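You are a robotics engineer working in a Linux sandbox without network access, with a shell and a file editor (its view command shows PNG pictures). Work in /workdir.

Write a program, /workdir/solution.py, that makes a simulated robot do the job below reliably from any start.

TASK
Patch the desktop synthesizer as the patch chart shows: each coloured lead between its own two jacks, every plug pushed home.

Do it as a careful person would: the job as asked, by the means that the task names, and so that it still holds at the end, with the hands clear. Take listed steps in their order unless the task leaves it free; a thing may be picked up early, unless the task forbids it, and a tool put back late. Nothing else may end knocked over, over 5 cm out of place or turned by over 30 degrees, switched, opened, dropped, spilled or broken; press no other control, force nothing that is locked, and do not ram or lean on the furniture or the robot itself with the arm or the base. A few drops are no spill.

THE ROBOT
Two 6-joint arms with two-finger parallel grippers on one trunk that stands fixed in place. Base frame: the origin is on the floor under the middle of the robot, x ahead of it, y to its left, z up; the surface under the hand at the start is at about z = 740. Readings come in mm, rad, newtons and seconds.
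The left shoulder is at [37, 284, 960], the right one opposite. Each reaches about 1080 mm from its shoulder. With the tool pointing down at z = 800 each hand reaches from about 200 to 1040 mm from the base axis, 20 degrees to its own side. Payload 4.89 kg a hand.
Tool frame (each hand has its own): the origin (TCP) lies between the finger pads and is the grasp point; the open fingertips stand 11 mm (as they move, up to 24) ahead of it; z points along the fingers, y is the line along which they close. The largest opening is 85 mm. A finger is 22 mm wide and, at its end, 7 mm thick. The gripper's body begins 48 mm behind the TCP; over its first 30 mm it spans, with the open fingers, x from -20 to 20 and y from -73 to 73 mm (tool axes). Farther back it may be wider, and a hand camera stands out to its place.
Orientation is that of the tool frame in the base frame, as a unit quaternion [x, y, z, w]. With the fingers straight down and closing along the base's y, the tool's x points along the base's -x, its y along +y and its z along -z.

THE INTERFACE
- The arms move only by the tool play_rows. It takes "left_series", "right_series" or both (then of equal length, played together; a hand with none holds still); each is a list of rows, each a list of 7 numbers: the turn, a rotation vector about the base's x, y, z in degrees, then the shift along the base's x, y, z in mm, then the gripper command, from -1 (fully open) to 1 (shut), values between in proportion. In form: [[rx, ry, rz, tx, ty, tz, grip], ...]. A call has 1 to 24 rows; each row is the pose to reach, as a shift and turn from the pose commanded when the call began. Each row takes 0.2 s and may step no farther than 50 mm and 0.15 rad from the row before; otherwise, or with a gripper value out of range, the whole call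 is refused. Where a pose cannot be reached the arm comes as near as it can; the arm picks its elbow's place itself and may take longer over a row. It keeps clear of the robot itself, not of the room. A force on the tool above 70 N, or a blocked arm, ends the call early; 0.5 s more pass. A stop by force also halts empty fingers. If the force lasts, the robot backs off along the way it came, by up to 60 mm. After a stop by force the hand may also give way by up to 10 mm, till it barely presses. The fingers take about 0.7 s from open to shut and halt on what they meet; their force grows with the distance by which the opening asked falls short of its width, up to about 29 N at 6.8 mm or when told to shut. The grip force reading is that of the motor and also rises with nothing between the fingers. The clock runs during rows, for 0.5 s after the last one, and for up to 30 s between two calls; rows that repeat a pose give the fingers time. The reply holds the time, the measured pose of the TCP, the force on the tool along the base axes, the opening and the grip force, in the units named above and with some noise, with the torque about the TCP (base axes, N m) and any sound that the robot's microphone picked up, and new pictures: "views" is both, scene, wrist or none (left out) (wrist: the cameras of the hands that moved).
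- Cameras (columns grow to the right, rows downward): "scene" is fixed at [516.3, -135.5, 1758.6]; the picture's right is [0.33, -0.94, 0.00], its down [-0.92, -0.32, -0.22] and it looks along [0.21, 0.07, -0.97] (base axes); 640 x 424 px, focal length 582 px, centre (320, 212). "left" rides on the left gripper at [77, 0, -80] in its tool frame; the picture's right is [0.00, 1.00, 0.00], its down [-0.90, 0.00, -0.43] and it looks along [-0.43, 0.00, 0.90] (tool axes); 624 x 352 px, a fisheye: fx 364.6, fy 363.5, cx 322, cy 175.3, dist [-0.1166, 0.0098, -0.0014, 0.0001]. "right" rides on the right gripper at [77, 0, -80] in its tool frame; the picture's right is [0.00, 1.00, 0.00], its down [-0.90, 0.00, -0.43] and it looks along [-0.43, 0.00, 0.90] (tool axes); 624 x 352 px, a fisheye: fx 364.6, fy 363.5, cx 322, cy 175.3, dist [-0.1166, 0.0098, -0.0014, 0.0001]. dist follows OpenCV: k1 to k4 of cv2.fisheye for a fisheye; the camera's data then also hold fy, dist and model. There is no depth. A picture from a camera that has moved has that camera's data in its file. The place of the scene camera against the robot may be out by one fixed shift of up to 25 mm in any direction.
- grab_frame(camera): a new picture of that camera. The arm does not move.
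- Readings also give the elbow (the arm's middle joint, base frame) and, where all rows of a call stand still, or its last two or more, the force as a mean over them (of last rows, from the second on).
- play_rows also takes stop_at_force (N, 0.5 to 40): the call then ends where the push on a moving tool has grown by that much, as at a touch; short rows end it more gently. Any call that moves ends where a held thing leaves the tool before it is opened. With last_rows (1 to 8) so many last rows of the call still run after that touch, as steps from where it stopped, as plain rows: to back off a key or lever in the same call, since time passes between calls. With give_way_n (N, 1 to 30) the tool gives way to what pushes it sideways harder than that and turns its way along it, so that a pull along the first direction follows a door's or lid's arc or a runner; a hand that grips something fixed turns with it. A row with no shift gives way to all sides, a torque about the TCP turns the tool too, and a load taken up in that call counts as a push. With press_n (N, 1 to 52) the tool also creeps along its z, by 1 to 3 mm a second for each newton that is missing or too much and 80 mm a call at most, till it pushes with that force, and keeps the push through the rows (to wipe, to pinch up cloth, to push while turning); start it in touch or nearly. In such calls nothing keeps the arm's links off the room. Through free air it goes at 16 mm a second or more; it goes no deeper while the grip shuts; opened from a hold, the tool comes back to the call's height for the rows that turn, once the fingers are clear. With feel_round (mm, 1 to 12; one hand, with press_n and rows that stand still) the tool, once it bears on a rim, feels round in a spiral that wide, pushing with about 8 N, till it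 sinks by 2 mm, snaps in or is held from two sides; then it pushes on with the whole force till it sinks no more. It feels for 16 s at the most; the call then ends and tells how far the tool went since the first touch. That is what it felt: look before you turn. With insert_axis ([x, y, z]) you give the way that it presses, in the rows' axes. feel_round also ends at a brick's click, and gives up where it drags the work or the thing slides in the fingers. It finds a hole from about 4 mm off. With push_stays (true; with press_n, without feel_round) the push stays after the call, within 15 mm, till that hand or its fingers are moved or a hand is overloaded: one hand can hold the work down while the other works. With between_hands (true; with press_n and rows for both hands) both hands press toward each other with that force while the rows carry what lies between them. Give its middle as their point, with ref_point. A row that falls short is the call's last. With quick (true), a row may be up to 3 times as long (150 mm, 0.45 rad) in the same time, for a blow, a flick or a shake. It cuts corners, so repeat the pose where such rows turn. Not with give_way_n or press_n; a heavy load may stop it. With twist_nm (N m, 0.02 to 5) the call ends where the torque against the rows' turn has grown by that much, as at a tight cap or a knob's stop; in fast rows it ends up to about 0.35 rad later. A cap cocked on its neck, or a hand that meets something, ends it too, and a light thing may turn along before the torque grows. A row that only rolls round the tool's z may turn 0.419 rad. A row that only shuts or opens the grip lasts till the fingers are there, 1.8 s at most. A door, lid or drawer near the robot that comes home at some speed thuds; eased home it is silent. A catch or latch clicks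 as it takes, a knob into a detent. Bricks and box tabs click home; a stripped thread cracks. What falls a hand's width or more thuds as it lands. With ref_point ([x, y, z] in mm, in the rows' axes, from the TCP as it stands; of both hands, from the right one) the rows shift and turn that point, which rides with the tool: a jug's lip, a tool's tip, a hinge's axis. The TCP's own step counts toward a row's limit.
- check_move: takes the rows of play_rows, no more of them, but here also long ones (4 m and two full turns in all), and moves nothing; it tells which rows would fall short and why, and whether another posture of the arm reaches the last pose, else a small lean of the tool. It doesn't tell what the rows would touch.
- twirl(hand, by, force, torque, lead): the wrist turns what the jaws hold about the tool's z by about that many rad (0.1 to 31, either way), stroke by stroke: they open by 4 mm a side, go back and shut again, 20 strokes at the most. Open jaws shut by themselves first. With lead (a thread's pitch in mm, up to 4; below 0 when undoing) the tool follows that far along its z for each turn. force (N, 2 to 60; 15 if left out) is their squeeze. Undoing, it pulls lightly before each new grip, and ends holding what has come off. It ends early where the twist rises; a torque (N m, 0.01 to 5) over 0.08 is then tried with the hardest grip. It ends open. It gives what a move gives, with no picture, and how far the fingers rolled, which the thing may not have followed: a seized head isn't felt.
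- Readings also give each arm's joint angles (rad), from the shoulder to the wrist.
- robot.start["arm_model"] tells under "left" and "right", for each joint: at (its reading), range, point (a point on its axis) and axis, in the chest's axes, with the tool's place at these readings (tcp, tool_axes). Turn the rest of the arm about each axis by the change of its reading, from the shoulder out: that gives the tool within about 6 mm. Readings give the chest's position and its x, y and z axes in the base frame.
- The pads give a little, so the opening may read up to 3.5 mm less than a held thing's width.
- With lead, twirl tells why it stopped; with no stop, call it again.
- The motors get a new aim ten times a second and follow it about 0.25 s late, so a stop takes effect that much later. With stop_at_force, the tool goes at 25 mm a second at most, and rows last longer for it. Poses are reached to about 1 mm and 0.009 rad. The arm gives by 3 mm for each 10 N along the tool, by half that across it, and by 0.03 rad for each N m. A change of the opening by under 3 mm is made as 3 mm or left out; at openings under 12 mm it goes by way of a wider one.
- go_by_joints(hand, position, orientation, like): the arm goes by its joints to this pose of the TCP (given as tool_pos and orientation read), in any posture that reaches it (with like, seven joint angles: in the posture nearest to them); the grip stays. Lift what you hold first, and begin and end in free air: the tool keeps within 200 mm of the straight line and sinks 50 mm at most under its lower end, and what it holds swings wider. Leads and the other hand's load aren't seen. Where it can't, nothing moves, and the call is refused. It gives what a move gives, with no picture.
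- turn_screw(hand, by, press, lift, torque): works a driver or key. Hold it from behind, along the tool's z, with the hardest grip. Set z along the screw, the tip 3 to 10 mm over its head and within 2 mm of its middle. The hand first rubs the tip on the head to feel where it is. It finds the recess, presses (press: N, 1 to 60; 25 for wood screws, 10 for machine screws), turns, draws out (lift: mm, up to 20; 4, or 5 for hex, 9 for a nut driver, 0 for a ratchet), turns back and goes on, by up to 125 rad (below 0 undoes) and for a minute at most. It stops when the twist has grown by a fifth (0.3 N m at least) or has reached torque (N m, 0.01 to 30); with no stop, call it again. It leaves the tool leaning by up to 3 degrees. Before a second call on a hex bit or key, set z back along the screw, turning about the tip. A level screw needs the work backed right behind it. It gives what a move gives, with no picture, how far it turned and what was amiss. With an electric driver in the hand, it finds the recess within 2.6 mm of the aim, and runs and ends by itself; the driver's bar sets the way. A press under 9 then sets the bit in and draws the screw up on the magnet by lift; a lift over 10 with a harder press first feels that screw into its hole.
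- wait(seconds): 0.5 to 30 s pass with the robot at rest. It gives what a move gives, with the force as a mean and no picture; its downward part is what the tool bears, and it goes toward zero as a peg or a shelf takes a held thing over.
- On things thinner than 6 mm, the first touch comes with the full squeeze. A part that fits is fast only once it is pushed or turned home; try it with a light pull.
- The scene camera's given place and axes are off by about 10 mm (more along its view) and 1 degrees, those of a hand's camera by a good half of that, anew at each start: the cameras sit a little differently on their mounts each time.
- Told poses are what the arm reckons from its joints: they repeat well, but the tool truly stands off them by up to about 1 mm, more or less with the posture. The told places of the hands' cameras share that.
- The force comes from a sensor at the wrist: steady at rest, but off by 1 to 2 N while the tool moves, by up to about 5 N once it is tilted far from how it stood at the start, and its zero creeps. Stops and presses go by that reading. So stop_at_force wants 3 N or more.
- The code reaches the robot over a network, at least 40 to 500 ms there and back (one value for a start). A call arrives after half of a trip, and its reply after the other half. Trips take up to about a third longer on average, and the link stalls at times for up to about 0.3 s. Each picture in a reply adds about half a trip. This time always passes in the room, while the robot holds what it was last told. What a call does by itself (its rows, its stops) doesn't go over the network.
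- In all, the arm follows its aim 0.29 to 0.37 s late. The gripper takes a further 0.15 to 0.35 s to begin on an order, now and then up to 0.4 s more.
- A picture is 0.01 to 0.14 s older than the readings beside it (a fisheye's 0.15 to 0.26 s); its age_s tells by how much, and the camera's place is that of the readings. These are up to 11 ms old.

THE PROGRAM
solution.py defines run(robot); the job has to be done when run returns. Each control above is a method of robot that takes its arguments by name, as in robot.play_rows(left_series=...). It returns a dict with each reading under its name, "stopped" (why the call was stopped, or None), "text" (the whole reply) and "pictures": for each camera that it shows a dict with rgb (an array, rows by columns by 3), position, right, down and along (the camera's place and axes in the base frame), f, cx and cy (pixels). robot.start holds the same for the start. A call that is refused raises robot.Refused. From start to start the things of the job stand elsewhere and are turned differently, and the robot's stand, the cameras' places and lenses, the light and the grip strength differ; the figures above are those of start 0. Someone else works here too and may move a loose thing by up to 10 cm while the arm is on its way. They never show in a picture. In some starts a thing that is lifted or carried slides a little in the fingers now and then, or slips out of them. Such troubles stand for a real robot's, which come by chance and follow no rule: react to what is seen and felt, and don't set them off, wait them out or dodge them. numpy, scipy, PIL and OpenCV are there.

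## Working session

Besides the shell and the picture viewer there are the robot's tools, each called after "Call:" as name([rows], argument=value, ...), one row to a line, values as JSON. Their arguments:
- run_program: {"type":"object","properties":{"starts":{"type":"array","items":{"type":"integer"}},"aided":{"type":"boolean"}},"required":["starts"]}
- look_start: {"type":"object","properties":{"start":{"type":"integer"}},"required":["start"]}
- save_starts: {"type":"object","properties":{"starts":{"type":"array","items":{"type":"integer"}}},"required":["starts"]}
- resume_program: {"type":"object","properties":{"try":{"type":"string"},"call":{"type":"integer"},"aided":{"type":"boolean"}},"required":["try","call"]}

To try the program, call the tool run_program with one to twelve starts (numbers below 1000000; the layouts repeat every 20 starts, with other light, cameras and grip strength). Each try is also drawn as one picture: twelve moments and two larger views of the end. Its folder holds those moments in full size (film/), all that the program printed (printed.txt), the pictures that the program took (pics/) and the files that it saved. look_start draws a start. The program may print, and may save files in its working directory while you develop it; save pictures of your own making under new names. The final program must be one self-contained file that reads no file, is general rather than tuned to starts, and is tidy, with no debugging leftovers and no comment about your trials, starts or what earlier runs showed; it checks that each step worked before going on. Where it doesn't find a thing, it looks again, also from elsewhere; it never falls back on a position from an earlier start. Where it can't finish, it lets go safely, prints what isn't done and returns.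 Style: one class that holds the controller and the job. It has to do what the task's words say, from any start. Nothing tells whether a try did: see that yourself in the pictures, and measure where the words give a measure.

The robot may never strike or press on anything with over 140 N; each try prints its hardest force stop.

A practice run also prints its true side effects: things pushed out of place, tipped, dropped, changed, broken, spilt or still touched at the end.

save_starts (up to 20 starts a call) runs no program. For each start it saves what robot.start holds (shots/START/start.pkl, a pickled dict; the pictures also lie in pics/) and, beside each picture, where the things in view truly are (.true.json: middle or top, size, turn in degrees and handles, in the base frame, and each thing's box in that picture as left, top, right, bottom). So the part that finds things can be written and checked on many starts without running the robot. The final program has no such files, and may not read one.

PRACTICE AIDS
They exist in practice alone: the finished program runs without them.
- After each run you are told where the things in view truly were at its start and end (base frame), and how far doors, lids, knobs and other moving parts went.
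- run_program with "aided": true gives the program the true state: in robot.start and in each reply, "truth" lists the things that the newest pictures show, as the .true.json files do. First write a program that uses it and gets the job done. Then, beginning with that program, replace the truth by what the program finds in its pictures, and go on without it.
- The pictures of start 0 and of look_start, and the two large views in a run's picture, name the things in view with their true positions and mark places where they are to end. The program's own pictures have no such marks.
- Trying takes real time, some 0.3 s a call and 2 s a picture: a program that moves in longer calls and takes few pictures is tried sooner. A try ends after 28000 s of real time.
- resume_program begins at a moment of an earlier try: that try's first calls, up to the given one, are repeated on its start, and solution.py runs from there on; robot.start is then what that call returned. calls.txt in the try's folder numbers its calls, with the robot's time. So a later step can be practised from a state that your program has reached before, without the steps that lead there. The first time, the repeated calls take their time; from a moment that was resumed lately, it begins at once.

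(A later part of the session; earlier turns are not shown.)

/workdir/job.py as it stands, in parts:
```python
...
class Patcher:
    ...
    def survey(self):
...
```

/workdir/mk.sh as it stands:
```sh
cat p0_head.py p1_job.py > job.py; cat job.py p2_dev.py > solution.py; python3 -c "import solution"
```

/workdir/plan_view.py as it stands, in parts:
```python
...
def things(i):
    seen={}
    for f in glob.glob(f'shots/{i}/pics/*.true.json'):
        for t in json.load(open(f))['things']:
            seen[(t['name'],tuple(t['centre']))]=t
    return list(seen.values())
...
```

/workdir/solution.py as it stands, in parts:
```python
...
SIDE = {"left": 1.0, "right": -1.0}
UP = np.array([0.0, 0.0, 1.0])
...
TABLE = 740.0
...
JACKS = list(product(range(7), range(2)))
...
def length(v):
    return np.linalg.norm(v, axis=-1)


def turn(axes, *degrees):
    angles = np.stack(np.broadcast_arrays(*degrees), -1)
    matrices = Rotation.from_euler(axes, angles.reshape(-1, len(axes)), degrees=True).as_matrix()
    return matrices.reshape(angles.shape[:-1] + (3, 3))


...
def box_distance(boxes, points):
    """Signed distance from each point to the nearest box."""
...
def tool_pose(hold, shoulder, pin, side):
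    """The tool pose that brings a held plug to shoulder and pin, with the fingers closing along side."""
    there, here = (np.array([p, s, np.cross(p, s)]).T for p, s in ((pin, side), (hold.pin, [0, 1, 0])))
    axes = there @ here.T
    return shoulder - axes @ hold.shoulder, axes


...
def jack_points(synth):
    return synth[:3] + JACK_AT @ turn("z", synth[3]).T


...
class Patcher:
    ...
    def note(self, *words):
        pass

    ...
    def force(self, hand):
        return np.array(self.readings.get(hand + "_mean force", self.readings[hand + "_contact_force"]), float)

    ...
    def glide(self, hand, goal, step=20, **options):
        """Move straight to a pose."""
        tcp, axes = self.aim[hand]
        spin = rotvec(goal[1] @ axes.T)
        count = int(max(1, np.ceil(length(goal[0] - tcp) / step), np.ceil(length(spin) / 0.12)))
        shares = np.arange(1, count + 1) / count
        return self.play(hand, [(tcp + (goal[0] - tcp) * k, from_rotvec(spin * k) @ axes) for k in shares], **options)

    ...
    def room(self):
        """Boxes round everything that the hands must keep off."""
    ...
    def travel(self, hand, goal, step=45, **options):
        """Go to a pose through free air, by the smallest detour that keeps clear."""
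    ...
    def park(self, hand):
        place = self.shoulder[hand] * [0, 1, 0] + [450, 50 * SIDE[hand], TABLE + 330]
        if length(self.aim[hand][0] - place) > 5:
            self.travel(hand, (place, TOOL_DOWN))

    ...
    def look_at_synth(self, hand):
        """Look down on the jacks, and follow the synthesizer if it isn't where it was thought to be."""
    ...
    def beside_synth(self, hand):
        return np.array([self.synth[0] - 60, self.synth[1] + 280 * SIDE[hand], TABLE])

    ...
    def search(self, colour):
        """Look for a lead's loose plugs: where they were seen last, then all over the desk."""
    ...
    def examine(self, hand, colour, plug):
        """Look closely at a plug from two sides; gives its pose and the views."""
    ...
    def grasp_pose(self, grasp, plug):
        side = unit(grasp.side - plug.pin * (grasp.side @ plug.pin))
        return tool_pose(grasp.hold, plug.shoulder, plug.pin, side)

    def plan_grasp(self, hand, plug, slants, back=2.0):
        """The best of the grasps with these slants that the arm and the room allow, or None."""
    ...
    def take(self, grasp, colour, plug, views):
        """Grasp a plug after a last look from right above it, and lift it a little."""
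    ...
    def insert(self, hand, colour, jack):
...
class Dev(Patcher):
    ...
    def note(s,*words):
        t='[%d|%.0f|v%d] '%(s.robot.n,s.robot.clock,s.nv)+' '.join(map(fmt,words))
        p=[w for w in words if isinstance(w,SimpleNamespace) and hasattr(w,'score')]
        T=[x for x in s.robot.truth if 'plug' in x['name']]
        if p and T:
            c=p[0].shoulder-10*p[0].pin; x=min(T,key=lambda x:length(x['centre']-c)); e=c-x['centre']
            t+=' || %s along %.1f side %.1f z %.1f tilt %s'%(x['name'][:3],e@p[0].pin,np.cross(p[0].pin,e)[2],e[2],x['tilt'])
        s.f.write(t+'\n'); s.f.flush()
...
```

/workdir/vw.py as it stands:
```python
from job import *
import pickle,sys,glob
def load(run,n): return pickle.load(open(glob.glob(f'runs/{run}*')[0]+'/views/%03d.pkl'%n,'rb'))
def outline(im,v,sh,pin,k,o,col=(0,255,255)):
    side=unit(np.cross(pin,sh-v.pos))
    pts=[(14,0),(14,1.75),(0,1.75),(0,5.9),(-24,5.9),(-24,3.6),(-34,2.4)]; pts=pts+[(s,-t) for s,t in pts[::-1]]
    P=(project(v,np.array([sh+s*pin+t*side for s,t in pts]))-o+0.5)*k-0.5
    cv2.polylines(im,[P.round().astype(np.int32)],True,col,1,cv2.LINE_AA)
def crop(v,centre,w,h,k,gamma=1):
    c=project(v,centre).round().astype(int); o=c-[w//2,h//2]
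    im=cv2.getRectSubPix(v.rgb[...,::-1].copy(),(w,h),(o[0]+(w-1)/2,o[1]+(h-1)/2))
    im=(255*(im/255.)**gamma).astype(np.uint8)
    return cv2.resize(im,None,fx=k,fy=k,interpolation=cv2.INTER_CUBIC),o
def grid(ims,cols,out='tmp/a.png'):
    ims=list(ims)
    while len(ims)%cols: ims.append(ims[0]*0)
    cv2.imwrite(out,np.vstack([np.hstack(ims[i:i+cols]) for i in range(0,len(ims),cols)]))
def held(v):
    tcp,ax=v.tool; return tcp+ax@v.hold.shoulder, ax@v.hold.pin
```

View /workdir/tmp/plans.png

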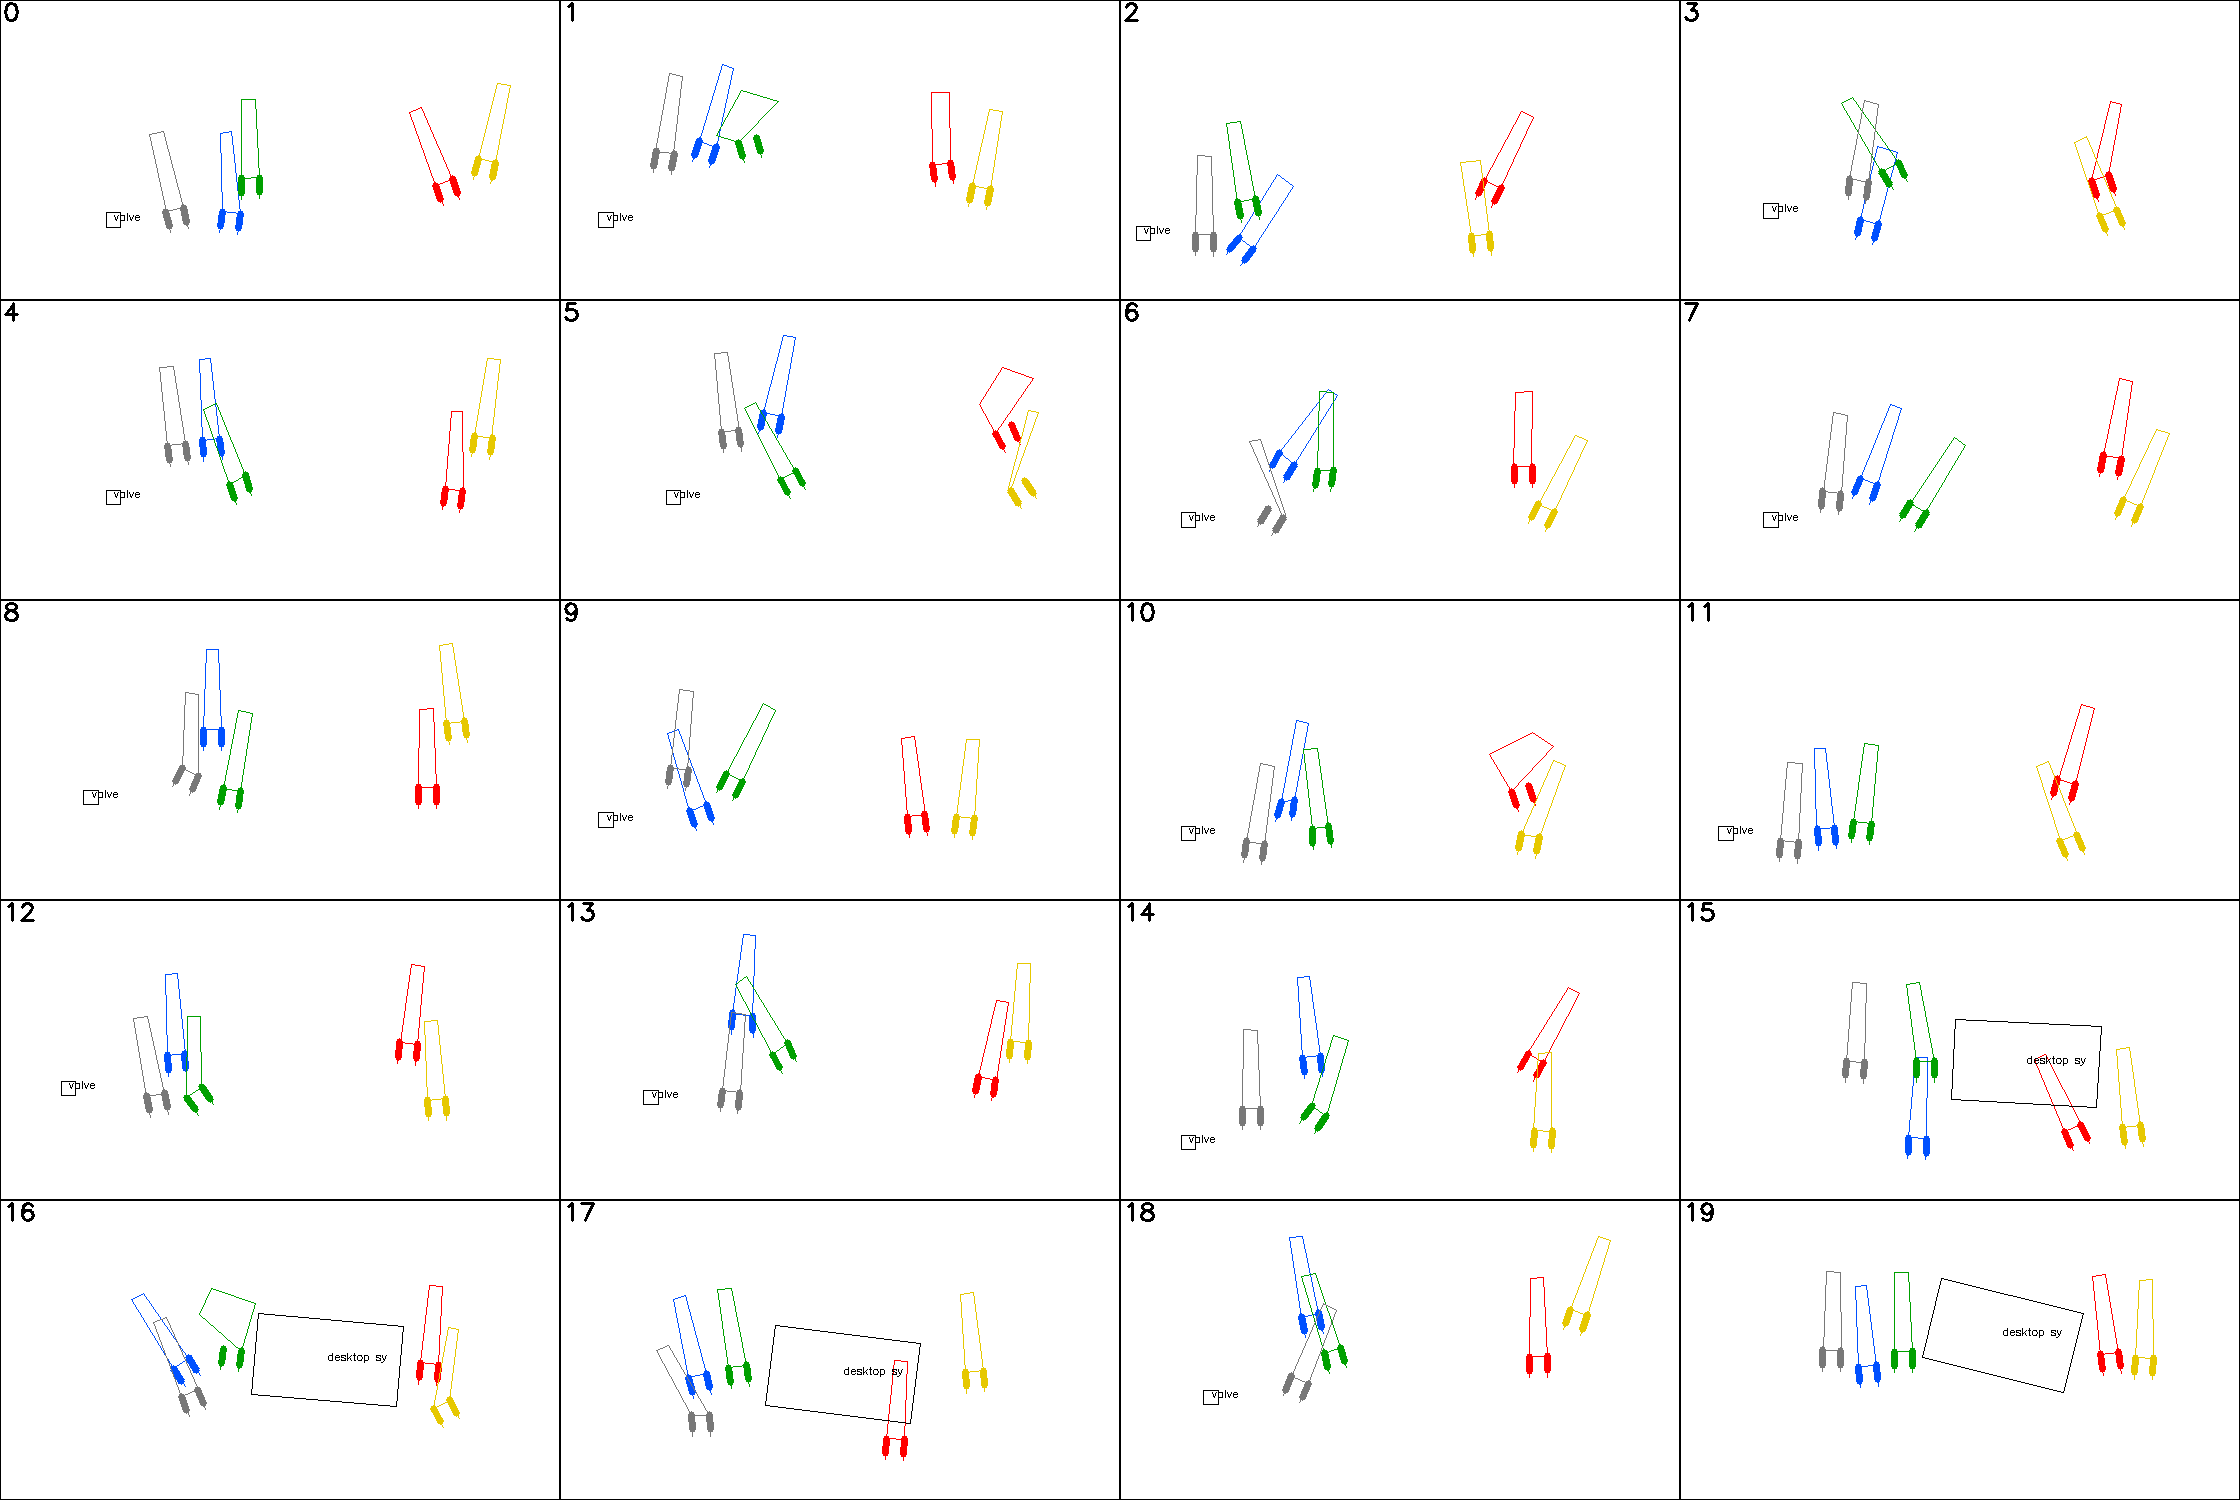

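View /workdir/runs/011_start0/film.png

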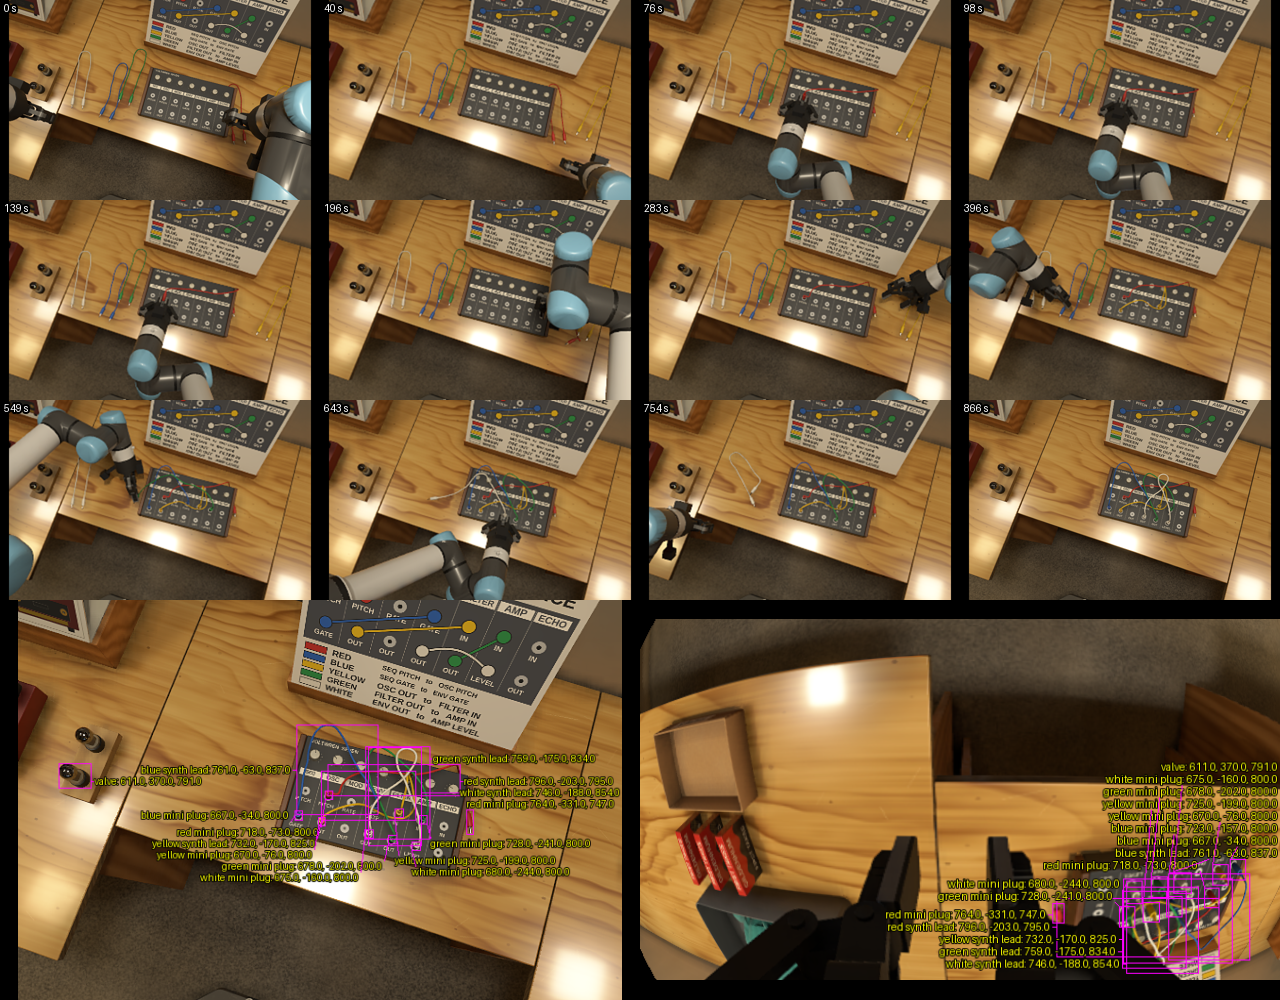

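```bash
cd /workdir && cat > t12.py <<'E'
from job import *
import pickle,sys
from plan_view import things
ims=[]
for i in range(20):
    st=pickle.load(open(f'shots/{i}/start.pkl','rb'))
    T=things(i); P=np.array([t['centre'] for t in T if 'plug' in t['name']])
    print(i,[ (t['name'][0],t['centre'][2]) for t in T if 'plug' in t['name'] and t['centre'][2]!=746], [ (t['name'][0],t['top_z']) for t in T if 'lead' in t['name'] and t['top_z']!=746])
E
python3 t12.py; python3 - <<'E'
import pickle
d=pickle.load(open('/workdir/tmp/survey.pkl','rb')); print(type(d), len(d)); 
k=list(d)[0]; print(k, type(d[k]) if isinstance(d,dict) else '')
E
ls runs/008_start3 runs/008_start3/pics | head -40
```

```text
0 [] []
1 [] []
2 [] [('b', 750.0), ('y', 748.0)]
3 [] [('b', 752.0), ('g', 747.0)]
4 [] []
5 [] []
6 [] [('b', 755.0), ('g', 751.0)]
7 [] []
8 [] []
9 [] [('w', 747.0)]
10 [] []
11 [] []
12 [] []
13 [] []
14 [] [('r', 747.0), ('g', 756.0)]
15 [] []
16 [] [('b', 747.0)]
17 [] []
18 [] []
19 [] []
<class 'dict'> 6
runs/008_start13 <class 'dict'>
runs/008_start3:
calls.txt
film
film.png
log.pkl
pics
printed.txt
solution.py

runs/008_start3/pics:
000_left.json
000_left.png
000_right.json
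000_right.png
000_scene.json
000_scene.png
001_left.json
001_left.png
002_right.json
002_right.png
004_left.json
004_left.png
004_right.json
004_right.png
005_left.json
005_left.png
005_right.json
005_right.png
007_right.json
007_right.png
008_right.json
008_right.png
010_left.json
010_left.png
011_left.json
011_left.png
011_right.json
011_right.png
013_left.json
013_left.png
```

```bash
cd /workdir && grep -n "====" runs/011_start7/notes.txt | head -20; grep -n "====" runs/011_start0/notes.txt | head -3;  python3 - <<'E'
from vw import *
ims=[]
for run,n in (('011_start0',10),('011_start0',11),('011_start15',10),('011_start15',11),('011_start7',3),('011_start2',11)):
    ims.append(load(run,n).rgb[...,::-1])
grid(ims,2)
E
```

```text
4:[11|37|v9] ==== plug_one red
21:[29|82|v20] ==== plug_one red
28:[35|100|v25] ==== plug_one red
37:[41|119|v30] ==== plug_one red
46:[47|139|v35] ==== plug_one red
54:[53|159|v40] ==== plug_one yellow
76:[73|207|v51] ==== plug_one yellow
97:[91|253|v62] ==== plug_one blue
116:[112|306|v73] ==== plug_one blue
140:[141|376|v88] ==== plug_one green
152:[152|408|v95] ==== plug_one green
175:[174|466|v106] ==== plug_one green
184:[180|487|v111] ==== plug_one green
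194:[186|511|v116] ==== plug_one green
203:[192|535|v121] ==== plug_one white
216:[199|562|v127] ==== plug_one white
241:[219|614|v138] ==== plug_one white
4:[11|37|v9] ==== plug_one red
65:[96|191|v19] ==== plug_one red
85:[117|237|v30] ==== plug_one red
```

View /workdir/tmp/a.png

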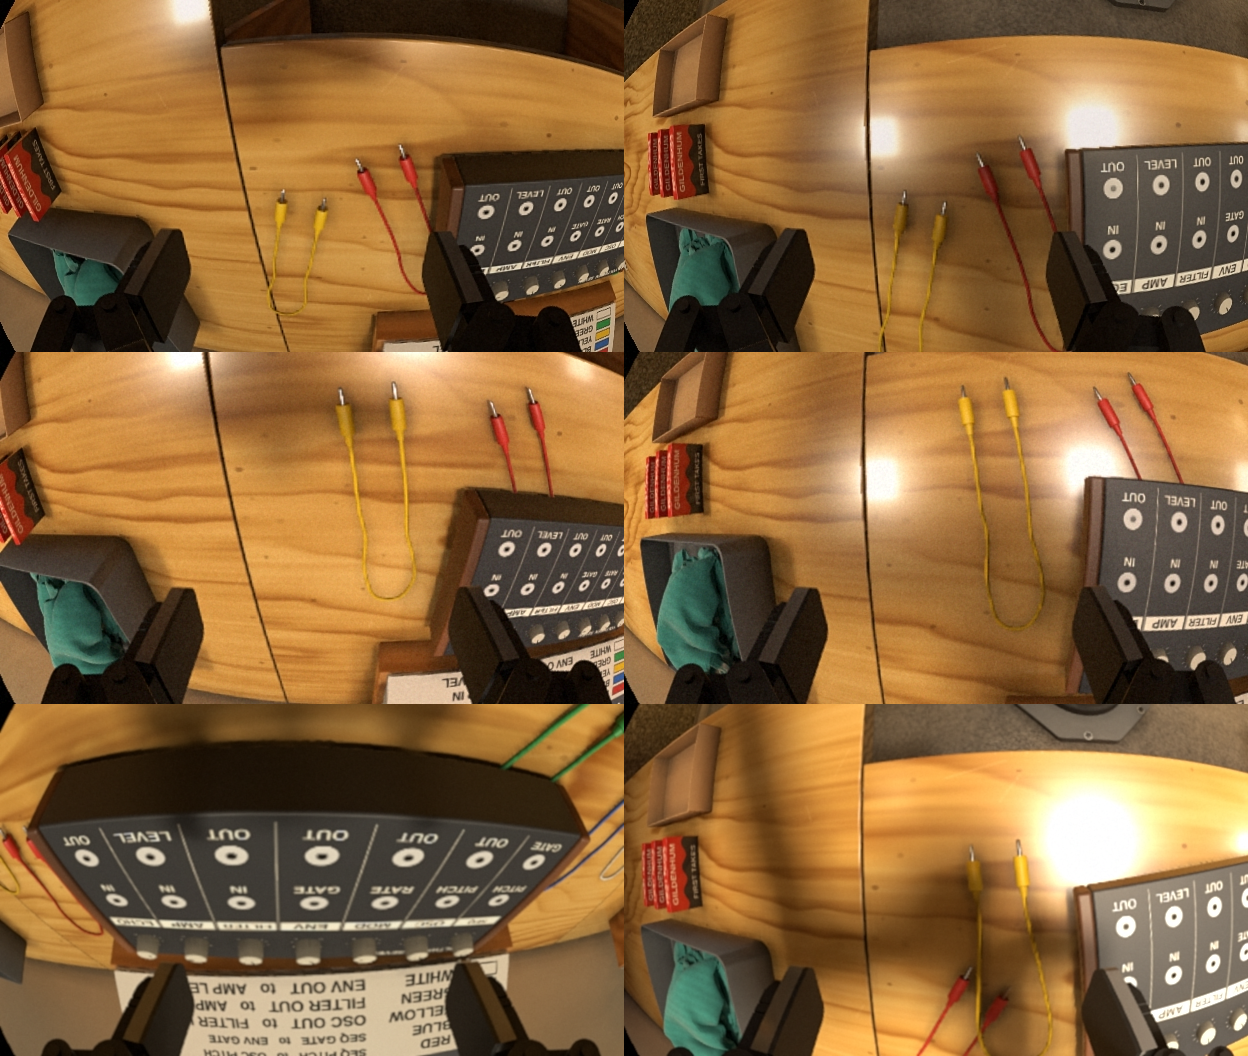

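```bash
cd /workdir && cat > x1.py <<'E'

class X(Dev):
    def truth_of(s,colour,tag):
        s.robot.grab_frame(camera='scene')
        s.note(tag,[(x['centre'],x['tilt'],x['yaw']) for x in s.robot.truth if 'plug' in x['name'] and colour in x['name']],[ (x['centre'],x['yaw']) for x in s.robot.truth if 'desktop' in x['name']])
    def work(s):
        s.survey()
        # pick the lead that runs under the synth, else red
        pick=None
        for colour,hand in (('red','right'),('green','left')):
            s.last_seen[colour]=s.beside_synth(hand)
            plugs=s.search(colour)
            d=min(box_distance(s.room()[1:2],p.shoulder-np.arange(34,215,10)[:,None]*p.pin+10*UP).min() for p in plugs)
            s.note('gap',colour,d)
            if pick is None or (d<0 and d<pick[0]): pick=(d,colour,hand,plugs)
            if d<0: break
        d,colour,hand,plugs=pick
        jack=min(s.patch[colour],key=lambda j:(JACKS[j][1],length(jack_points(s.synth)[j]-plugs[0].middle)))
        slants=(50,45,55,60,39)
        def ease(plug):
            grasp=s.plan_grasp(hand,plug,slants)
            return (0,grasp.cost) if grasp else (1,-box_distance(s.room()[1:],plug.middle))
        plug=min(plugs,key=ease); other=[p for p in plugs if p is not plug]; other=other[0].middle if other else plug.middle
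        plug,views=s.examine(hand,colour,plug)
        grasp=s.plan_grasp(hand,plug,slants) or s.plan_grasp(hand,plug,(10,0,20,-10,30,-20))
        s.truth_of(colour,'before')
        s.take(grasp,colour,plug,views)
        f0=s.force(hand); hold=s.hold[hand]
        if d<5:
            tcp,axes=s.grasp_pose(grasp,plug)
            for k in range(8):
                s.glide(hand,(tcp+10*UP+40*k*plug.pin,axes),12,rest=2)
                s.note('draw',40*k,s.force(hand)-f0,s.readings[hand+'_opening'])
                if k in (3,5,7): s.truth_of(colour,'drawn')
        side=turn('z',s.synth[3])[:,1]
        def above(p,h): return tool_pose(hold,np.array([p[0],p[1],h]),-UP,side)
        for h in (150,300,400,470):
            s.travel(hand,above(other,TABLE+h),30,rest=2)
            s.note('lift',h,s.force(hand)-f0)
            if h>=300: s.truth_of(colour,'lifted')
        ax=turn('z',s.synth[3]); sg=SIDE[hand]
        target=s.synth[:3]+ax@[-45,70*sg,0]; u=-sg*ax[:,1]
        s.note('target',target)
        s.glide(hand,above(target-40*u,TABLE+470),25,rest=2)
        for k in range(3): s.truth_of(colour,'hanging')
        s.glide(hand,above(target-40*u,target[2]+365),15)
        s.truth_of(colour,'touch')
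        s.glide(hand,above(target+40*u,target[2]+340),15)
        s.truth_of(colour,'tip')
        s.glide(hand,above(target+130*u,target[2]+240),20)
        s.truth_of(colour,'laid')
        s.insert(hand,colour,jack)
        s.park(hand)
        s.truth_of(colour,'end')
        s.look_at_synth(hand)
def run(robot):
    d=X(robot); t=time.time()
    try: d.work()
    except Exception: d.note(traceback.format_exc()); print(traceback.format_exc()[-400:])
    print('clock',d.robot.clock,'real',round(time.time()-t))
E
sh mk.sh && cat x1.py >> solution.py && python3 -c "import solution"
```

```text
(no output)
```

Call:
run_program(starts=[0,15,17,7,8,9,2,5], aided=true)

```text
start 0: the program ran to its end; ended at 124 s after 61 calls; force stops 0; side effects: none; picture: runs/012_start0/film.png
truly, at the start (base frame, mm): red synth lead middle [783.0, -330.0, 742.0]; red mini plug middle [665.0, -354.0, 746.0], turned 111.0 degrees; red mini plug middle [680.0, -391.0, 746.0], turned 111.0 degrees; blue synth lead middle [722.0, 114.0, 742.0]; blue mini plug middle [607.0, 131.0, 746.0], turned 82.0 degrees; blue mini plug middle [602.0, 91.0, 746.0], turned 82.0 degrees; yellow synth lead middle [836.0, -480.0, 742.0]; yellow mini plug middle [725.0, -435.0, 746.0], turned 77.0 degrees; yellow mini plug middle [716.0, -474.0, 746.0], turned 77.0 degrees; green synth lead middle [800.0, 68.0, 742.0]; green mini plug middle [681.0, 86.0, 746.0], turned 91.0 degrees; green mini plug middle [682.0, 46.0, 746.0], turned 91.0 degrees; white synth lead middle [726.0, 255.0, 742.0]; white mini plug middle [607.0, 248.0, 746.0], turned 103.0 degrees; white mini plug middle [616.0, 209.0, 746.0], turned 103.0 degrees; valve middle [611.0, 370.0, 791.0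], turned -90.0 degrees
truly, at the end (base frame, mm): red synth lead middle [782.0, -102.0, 801.0]; red mini plug middle [736.0, -226.0, 796.0], turned 163.0 degrees; red mini plug middle [718.0, -73.0, 800.0], turned 93.0 degrees; blue synth lead middle [722.0, 114.0, 742.0]; blue mini plug middle [607.0, 131.0, 746.0], turned 82.0 degrees; blue mini plug middle [602.0, 91.0, 746.0], turned 82.0 degrees; yellow synth lead middle [836.0, -480.0, 742.0]; yellow mini plug middle [725.0, -435.0, 746.0], turned 77.0 degrees; yellow mini plug middle [716.0, -474.0, 746.0], turned 77.0 degrees; green synth lead middle [800.0, 68.0, 742.0]; green mini plug middle [681.0, 86.0, 746.0], turned 91.0 degrees; green mini plug middle [682.0, 46.0, 746.0], turned 91.0 degrees; white synth lead middle [726.0, 255.0, 742.0]; white mini plug middle [607.0, 248.0, 746.0], turned 103.0 degrees; white mini plug middle [616.0, 209.0, 746.0], turned 103.0 degrees; desktop synthesizer middle [735.0, -156.0, 772.0], turned -86.0 degrees
clock 123.8 real 178

start 15: the program ran to its end; ended at 74 s after 33 calls; force stops 0; side effects: synth red lead a is still touched; picture: runs/012_start15/film.png
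truly, at the start (base frame, mm): red synth lead middle [679.0, -211.0, 742.0]; red mini plug middle [564.0, -242.0, 746.0], turned 115.0 degrees; red mini plug middle [580.0, -278.0, 746.0], turned 115.0 degrees; blue synth lead middle [666.0, 90.0, 742.0]; blue mini plug middle [549.0, 115.0, 746.0], turned 87.0 degrees; blue mini plug middle [547.0, 75.0, 746.0], turned 87.0 degrees; yellow synth lead middle [692.0, -371.0, 742.0]; yellow mini plug middle [572.0, -365.0, 746.0], turned 97.0 degrees; yellow mini plug middle [577.0, -404.0, 746.0], turned 97.0 degrees; green synth lead middle [836.0, 90.0, 742.0]; green mini plug middle [719.0, 97.0, 746.0], turned 90.0 degrees; green mini plug middle [719.0, 57.0, 746.0], turned 90.0 degrees; white synth lead middle [836.0, 227.0, 742.0]; white mini plug middle [719.0, 254.0, 746.0], turned 87.0 degrees; white mini plug middle [717.0, 214.0, 746.0], turned 87.0 degrees; desktop synthesizer middle [737.0, -147.0, 772.0], turned -93.0 degrees
truly, at the end (base frame, mm): red synth lead middle [438.0, -279.0, 726.0]; red mini plug middle [309.0, -358.0, 756.0], turned 115.0 degrees; red mini plug middle [543.0, -375.0, 746.0], turned -153.0 degrees; blue synth lead middle [666.0, 90.0, 742.0]; blue mini plug middle [549.0, 115.0, 746.0], turned 87.0 degrees; blue mini plug middle [547.0, 75.0, 746.0], turned 87.0 degrees; yellow synth lead middle [692.0, -371.0, 742.0]; yellow mini plug middle [572.0, -365.0, 746.0], turned 97.0 degrees; yellow mini plug middle [577.0, -404.0, 746.0], turned 97.0 degrees; green synth lead middle [836.0, 90.0, 742.0]; green mini plug middle [719.0, 97.0, 746.0], turned 90.0 degrees; green mini plug middle [719.0, 57.0, 746.0], turned 90.0 degrees; white synth lead middle [836.0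, 227.0, 742.0]; white mini plug middle [719.0, 254.0, 746.0], turned 87.0 degrees; white mini plug middle [717.0, 214.0, 746.0], turned 87.0 degrees; valve middle [631.0, 370.0, 791.0], turned -90.0 degrees
Traceback (most recent call last):
  File "solution.py", line 1118, in run
    try: d.work()
         ~~~~~~^^
  File "solution.py", line 1098, in work
    s.travel(hand,above(other,TABLE+h),30,rest=2)
    ~~~~~~~~^^^^^^^^^^^^^^^^^^^^^^^^^^^^^^^^^^^^^
  File "solution.py", line 571, in travel
    raise RuntimeError(f"the {hand} hand has no free way")
RuntimeError: the right hand has no free way

clock 74.3 real 101

start 17: the program ran to its end; ended at 83 s after 34 calls; force stops 0; side effects: synth red lead a does not stay where it was left; picture: runs/012_start17/film.png
truly, at the start (base frame, mm): red synth lead middle [664.0, -130.0, 742.0]; red mini plug middle [547.0, -102.0, 746.0], turned 87.0 degrees; red mini plug middle [545.0, -142.0, 746.0], turned 87.0 degrees; blue synth lead middle [803.0, 338.0, 742.0]; blue mini plug middle [683.0, 331.0, 746.0], turned 103.0 degrees; blue mini plug middle [692.0, 292.0, 746.0], turned 103.0 degrees; yellow synth lead middle [814.0, -289.0, 742.0]; yellow mini plug middle [695.0, -280.0, 746.0], turned 95.0 degrees; yellow mini plug middle [698.0, -320.0, 746.0], turned 95.0 degrees; green synth lead middle [823.0, 243.0, 742.0]; green mini plug middle [704.0, 244.0, 746.0], turned 98.0 degrees; green mini plug middle [710.0, 205.0, 746.0], turned 99.0 degrees; white synth lead middle [701.0, 355.0, 742.0]; white mini plug middle [599.0, 329.0, 746.0], turned 91.0 degrees; white mini plug middle [599.0, 289.0, 746.0], turned 91.0 degrees; desktop synthesizer middle [712.0, -7.0, 772.0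], turned -97.0 degrees
truly, at the end (base frame, mm): red synth lead middle [501.0, -80.0, 671.0]; red mini plug middle [447.0, -91.0, 488.0], turned 158.0 degrees; red mini plug middle [575.0, -154.0, 746.0], turned 169.0 degrees; blue synth lead middle [803.0, 338.0, 742.0]; blue mini plug middle [683.0, 331.0, 746.0], turned 103.0 degrees; blue mini plug middle [692.0, 292.0, 746.0], turned 103.0 degrees; yellow synth lead middle [814.0, -289.0, 742.0]; yellow mini plug middle [695.0, -280.0, 746.0], turned 95.0 degrees; yellow mini plug middle [698.0, -320.0, 746.0], turned 95.0 degrees; green synth lead middle [823.0, 243.0, 742.0]; green mini plug middle [704.0, 244.0, 746.0], turned 98.0 degrees; green mini plug middle [710.0, 205.0, 746.0], turned 99.0 degrees; white synth lead middle [701.0, 355.0, 742.0]; white mini plug middle [599.0, 329.0, 746.0], turned 91.0 degrees; white mini plug middle [599.0, 289.0, 746.0], turned 91.0 degrees; valve middle [561.0, 520.0, 791.0], turned -90.0 degrees
ile "solution.py", line 1042, in play
    try: r=super().play(hand,poses,rest,picture)
           ~~~~~~~~~~~~^^^^^^^^^^^^^^^^^^^^^^^^^
  File "solution.py", line 487, in play
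    raise RuntimeError(f"the {hand} hand was held up ({reply['stopped']})")
RuntimeError: the right hand was held up (stopped in row 10 (right hand): the held thing left the tool; the commanded pose is now the measured one)

clock 82.5 real 117

start 7: the program ran to its end; ended at 100 s after 39 calls; force stops 0; side effects: none; picture: runs/012_start7/film.png
truly, at the start (base frame, mm): red synth lead middle [845.0, -355.0, 742.0]; red mini plug middle [732.0, -314.0, 746.0], turned 80.0 degrees; red mini plug middle [725.0, -354.0, 746.0], turned 80.0 degrees; blue synth lead middle [786.0, 171.0, 742.0]; blue mini plug middle [681.0, 230.0, 746.0], turned 70.0 degrees; blue mini plug middle [668.0, 192.0, 746.0], turned 70.0 degrees; yellow synth lead middle [736.0, -419.0, 742.0]; yellow mini plug middle [635.0, -355.0, 746.0], turned 67.0 degrees; yellow mini plug middle [619.0, -391.0, 746.0], turned 67.0 degrees; green synth lead middle [718.0, 42.0, 742.0]; green mini plug middle [629.0, 122.0, 746.0], turned 58.0 degrees; green mini plug middle [607.0, 88.0, 746.0], turned 58.0 degrees; white synth lead middle [767.0, 274.0, 742.0]; white mini plug middle [652.0, 307.0, 746.0], turned 84.0 degrees; white mini plug middle [647.0, 267.0, 746.0], turned 84.0 degrees; valve middle [611.0, 420.0, 791.0], turned -90.0 degrees
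truly, at the end (base frame, mm): red synth lead middle [845.0, -355.0, 742.0]; red mini plug middle [732.0, -314.0, 746.0], turned 80.0 degrees; red mini plug middle [725.0, -354.0, 746.0], turned 80.0 degrees; blue synth lead middle [786.0, 171.0, 742.0]; blue mini plug middle [681.0, 230.0, 746.0], turned 70.0 degrees; blue mini plug middle [668.0, 192.0, 746.0], turned 70.0 degrees; yellow synth lead middle [736.0, -419.0, 742.0]; yellow mini plug middle [635.0, -355.0, 746.0], turned 67.0 degrees; yellow mini plug middle [619.0, -391.0, 746.0], turned 67.0 degrees; green synth lead middle [750.0, 121.0, 750.0]; green mini plug middle [892.0, 157.0, 746.0], turned 3.0 degrees; green mini plug middle [631.0, 21.0, 746.0], turned 98.0 degrees; white synth lead middle [767.0, 274.0, 742.0]; white mini plug middle [652.0, 307.0, 746.0], turned 84.0 degrees; white mini plug middle [647.0, 267.0, 746.0], turned 84.0 degrees; desktop synthesizer middle [752.0, -78.0, 772.0], turned -87.0 degrees
  File "solution.py", line 1042, in play
    try: r=super().play(hand,poses,rest,picture)
           ~~~~~~~~~~~~^^^^^^^^^^^^^^^^^^^^^^^^^
  File "solution.py", line 487, in play
    raise RuntimeError(f"the {hand} hand was held up ({reply['stopped']})")
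RuntimeError: the left hand was held up (stopped in row 7 (left hand): the held thing left the tool; the commanded pose is now the measured one)

clock 100.2 real 133

start 8: the program ran to its end; ended at 148 s after 68 calls; force stops 0; side effects: none; picture: runs/012_start8/film.png
truly, at the start (base frame, mm): red synth lead middle [779.0, -327.0, 742.0]; red mini plug middle [661.0, -308.0, 746.0], turned 91.0 degrees; red mini plug middle [661.0, -348.0, 746.0], turned 91.0 degrees; blue synth lead middle [907.0, 150.0, 742.0]; blue mini plug middle [789.0, 169.0, 746.0], turned 90.0 degrees; blue mini plug middle [789.0, 129.0, 746.0], turned 90.0 degrees; yellow synth lead middle [923.0, -378.0, 742.0]; yellow mini plug middle [803.0, -373.0, 746.0], turned 97.0 degrees; yellow mini plug middle [808.0, -413.0, 746.0], turned 97.0 degrees; green synth lead middle [772.0, 90.0, 742.0]; green mini plug middle [659.0, 130.0, 746.0], turned 80.0 degrees; green mini plug middle [652.0, 91.0, 746.0], turned 80.0 degrees; white synth lead middle [810.0, 193.0, 742.0]; white mini plug middle [706.0, 227.0, 746.0], turned 63.0 degrees; white mini plug middle [688.0, 191.0, 746.0], turned 63.0 degrees; valve middle [661.0, 420.0, 791.0], turned -90.0 degrees
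truly, at the end (base frame, mm): red synth lead middle [779.0, -327.0, 742.0]; red mini plug middle [661.0, -308.0, 746.0], turned 91.0 degrees; red mini plug middle [661.0, -348.0, 746.0], turned 91.0 degrees; blue synth lead middle [907.0, 150.0, 742.0]; blue mini plug middle [789.0, 169.0, 746.0], turned 90.0 degrees; blue mini plug middle [789.0, 129.0, 746.0], turned 90.0 degrees; yellow synth lead middle [923.0, -378.0, 742.0]; yellow mini plug middle [803.0, -373.0, 746.0], turned 97.0 degrees; yellow mini plug middle [808.0, -413.0, 746.0], turned 97.0 degrees; green synth lead middle [876.0, -135.0, 801.0]; green mini plug middle [818.0, -178.0, 800.0], turned 99.0 degrees; green mini plug middle [805.0, -24.0, 796.0], turned 28.0 degrees; white synth lead middle [810.0, 193.0, 742.0]; white mini plug middle [706.0, 227.0, 746.0], turned 63.0 degrees; white mini plug middle [688.0, 191.0, 746.0], turned 63.0 degrees; desktop synthesizer middle [818.0, -93.0, 772.0], turned -82.0 degrees
clock 148.2 real 218

start 9: the program ran to its end; ended at 124 s after 61 calls; force stops 0; side effects: none; picture: runs/012_start9/film.png
truly, at the start (base frame, mm): red synth lead middle [716.0, -159.0, 742.0]; red mini plug middle [596.0, -152.0, 746.0], turned 96.0 degrees; red mini plug middle [601.0, -191.0, 746.0], turned 96.0 degrees; blue synth lead middle [728.0, 345.0, 743.0]; blue mini plug middle [610.0, 327.0, 746.0], turned 109.0 degrees; blue mini plug middle [623.0, 289.0, 746.0], turned 109.0 degrees; yellow synth lead middle [711.0, -287.0, 742.0]; yellow mini plug middle [596.0, -256.0, 746.0], turned 85.0 degrees; yellow mini plug middle [592.0, -296.0, 746.0], turned 85.0 degrees; green synth lead middle [790.0, 192.0, 742.0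]; green mini plug middle [693.0, 263.0, 746.0], turned 63.0 degrees; green mini plug middle [675.0, 227.0, 746.0], turned 63.0 degrees; white synth lead middle [819.0, 348.0, 743.0]; white mini plug middle [704.0, 380.0, 746.0], turned 83.0 degrees; white mini plug middle [700.0, 340.0, 746.0], turned 84.0 degrees; valve middle [611.0, 520.0, 791.0], turned -90.0 degrees
truly, at the end (base frame, mm): red synth lead middle [831.0, 66.0, 801.0]; red mini plug middle [779.0, -57.0, 796.0], turned 164.0 degrees; red mini plug middle [779.0, 94.0, 800.0], turned 85.0 degrees; blue synth lead middle [728.0, 345.0, 743.0]; blue mini plug middle [610.0, 327.0, 746.0], turned 109.0 degrees; blue mini plug middle [623.0, 289.0, 746.0], turned 109.0 degrees; yellow synth lead middle [711.0, -287.0, 742.0]; yellow mini plug middle [596.0, -256.0, 746.0], turned 85.0 degrees; yellow mini plug middle [592.0, -296.0, 746.0], turned 85.0 degrees; green synth lead middle [790.0, 192.0, 742.0]; green mini plug middle [693.0, 263.0, 746.0], turned 63.0 degrees; green mini plug middle [675.0, 227.0, 746.0], turned 63.0 degrees; white synth lead middle [819.0, 348.0, 743.0]; white mini plug middle [704.0, 380.0, 746.0], turned 83.0 degrees; white mini plug middle [700.0, 340.0, 746.0], turned 84.0 degrees; desktop synthesizer middle [786.0, 9.0, 772.0], turned -93.0 degrees
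clock 124.2 real 188

start 2: the program ran to its end; ended at 132 s after 55 calls; force stops 0; side effects: none; picture: runs/012_start2/film.png
truly, at the start (base frame, mm): red synth lead middle [775.0, -248.0, 742.0]; red mini plug middle [678.0, -178.0, 746.0], turned 64.0 degrees; red mini plug middle [661.0, -214.0, 746.0], turned 64.0 degrees; blue synth lead middle [639.0, 293.0, 744.0]; blue mini plug middle [553.0, 372.0, 746.0], turned 53.0 degrees; blue mini plug middle [529.0, 340.0, 746.0], turned 53.0 degrees; yellow synth lead middle [671.0, -166.0, 744.0]; yellow mini plug middle [553.0, -161.0, 746.0], turned 96.0 degrees; yellow mini plug middle [557.0, -201.0, 746.0], turned 96.0 degrees; green synth lead middle [748.0, 356.0, 742.0]; green mini plug middle [629.0, 357.0, 746.0], turned 99.0 degrees; green mini plug middle [635.0, 317.0, 746.0], turned 99.0 degrees; white synth lead middle [673.0, 434.0, 742.0]; white mini plug middle [556.0, 455.0, 746.0], turned 90.0 degrees; white mini plug middle [555.0, 415.0, 746.0], turned 90.0 degrees; valve middle [581.0, 570.0, 791.0], turned -90.0 degrees
truly, at the end (base frame, mm): red synth lead middle [663.0, 155.0, 805.0]; red mini plug middle [635.0, 39.0, 796.0], turned 177.0 degrees; red mini plug middle [604.0, 138.0, 800.0], turned 104.0 degrees; blue synth lead middle [639.0, 293.0, 744.0]; blue mini plug middle [553.0, 372.0, 746.0], turned 53.0 degrees; blue mini plug middle [529.0, 340.0, 746.0], turned 53.0 degrees; yellow synth lead middle [671.0, -165.0, 743.0]; yellow mini plug middle [553.0, -161.0, 746.0], turned 96.0 degrees; yellow mini plug middle [558.0, -199.0, 746.0], turned 98.0 degrees; green synth lead middle [748.0, 356.0, 742.0]; green mini plug middle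 [629.0, 357.0, 746.0], turned 99.0 degrees; green mini plug middle [635.0, 317.0, 746.0], turned 99.0 degrees; white synth lead middle [673.0, 434.0, 742.0]; white mini plug middle [556.0, 455.0, 746.0], turned 90.0 degrees; white mini plug middle [555.0, 415.0, 746.0], turned 90.0 degrees; desktop synthesizer middle [630.0, 57.0, 772.0], turned -81.0 degrees
clock 131.2 real 181

start 5: the program ran to its end; ended at 98 s after 52 calls; force stops 0; side effects: synth red lead b is still touched; picture: runs/012_start5/film.png
truly, at the start (base frame, mm): red synth lead middle [893.0, -365.0, 742.0]; red mini plug middle [783.0, -356.0, 746.0], turned 117.0 degrees; red mini plug middle [801.0, -391.0, 746.0], turned 117.0 degrees; blue synth lead middle [938.0, 130.0, 742.0]; blue mini plug middle [827.0, 175.0, 746.0], turned 77.0 degrees; blue mini plug middle [818.0, 134.0, 746.0], turned 79.0 degrees; yellow synth lead middle [775.0, -406.0, 742.0]; yellow mini plug middle [657.0, -391.0, 746.0], turned 123.0 degrees; yellow mini plug middle [679.0, -424.0, 746.0], turned 123.0 degrees; green synth lead middle [795.0, 160.0, 742.0]; green mini plug middle [681.0, 122.0, 746.0], turned 118.0 degrees; green mini plug middle [700.0, 87.0, 746.0], turned 118.0 degrees; white synth lead middle [903.0, 255.0, 742.0]; white mini plug middle [784.0, 261.0, 746.0], turned 96.0 degrees; white mini plug middle [788.0, 222.0, 746.0], turned 96.0 degrees; valve middle [661.0, 370.0, 791.0], turned -90.0 degrees
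truly, at the end (base frame, mm): red synth lead middle [741.0, -115.0, 929.0]; red mini plug middle [767.0, -227.0, 798.0], turned 143.0 degrees; red mini plug middle [748.0, -90.0, 1038.0], turned 93.0 degrees; blue synth lead middle [938.0, 130.0, 742.0]; blue mini plug middle [827.0, 175.0, 746.0], turned 77.0 degrees; blue mini plug middle [818.0, 134.0, 746.0], turned 79.0 degrees; yellow synth lead middle [750.0, -413.0, 742.0]; yellow mini plug middle [653.0, -389.0, 746.0], turned 134.0 degrees; yellow mini plug middle [659.0, -417.0, 746.0], turned 130.0 degrees; green synth lead middle [795.0, 160.0, 742.0]; green mini plug middle [681.0, 122.0, 746.0], turned 118.0 degrees; green mini plug middle [700.0, 87.0, 746.0], turned 118.0 degrees; white synth lead middle [903.0, 255.0, 742.0]; white mini plug middle [784.0, 261.0, 746.0], turned 96.0 degrees; white mini plug middle [788.0, 222.0, 746.0], turned 96.0 degrees; desktop synthesizer middle [795.0, -148.0, 772.0], turned -87.0 degrees
ck (most recent call last):
  File "solution.py", line 1118, in run
    try: d.work()
         ~~~~~~^^
  File "solution.py", line 1112, in work
    s.insert(hand,colour,jack)
    ~~~~~~~~^^^^^^^^^^^^^^^^^^
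  File "solution.py", line 886, in insert
    raise RuntimeError(f"the {hand} hand can't bring the {colour} plug to its jack")
RuntimeError: the right hand can't bring the red plug to its jack

clock 98.2 real 162
```

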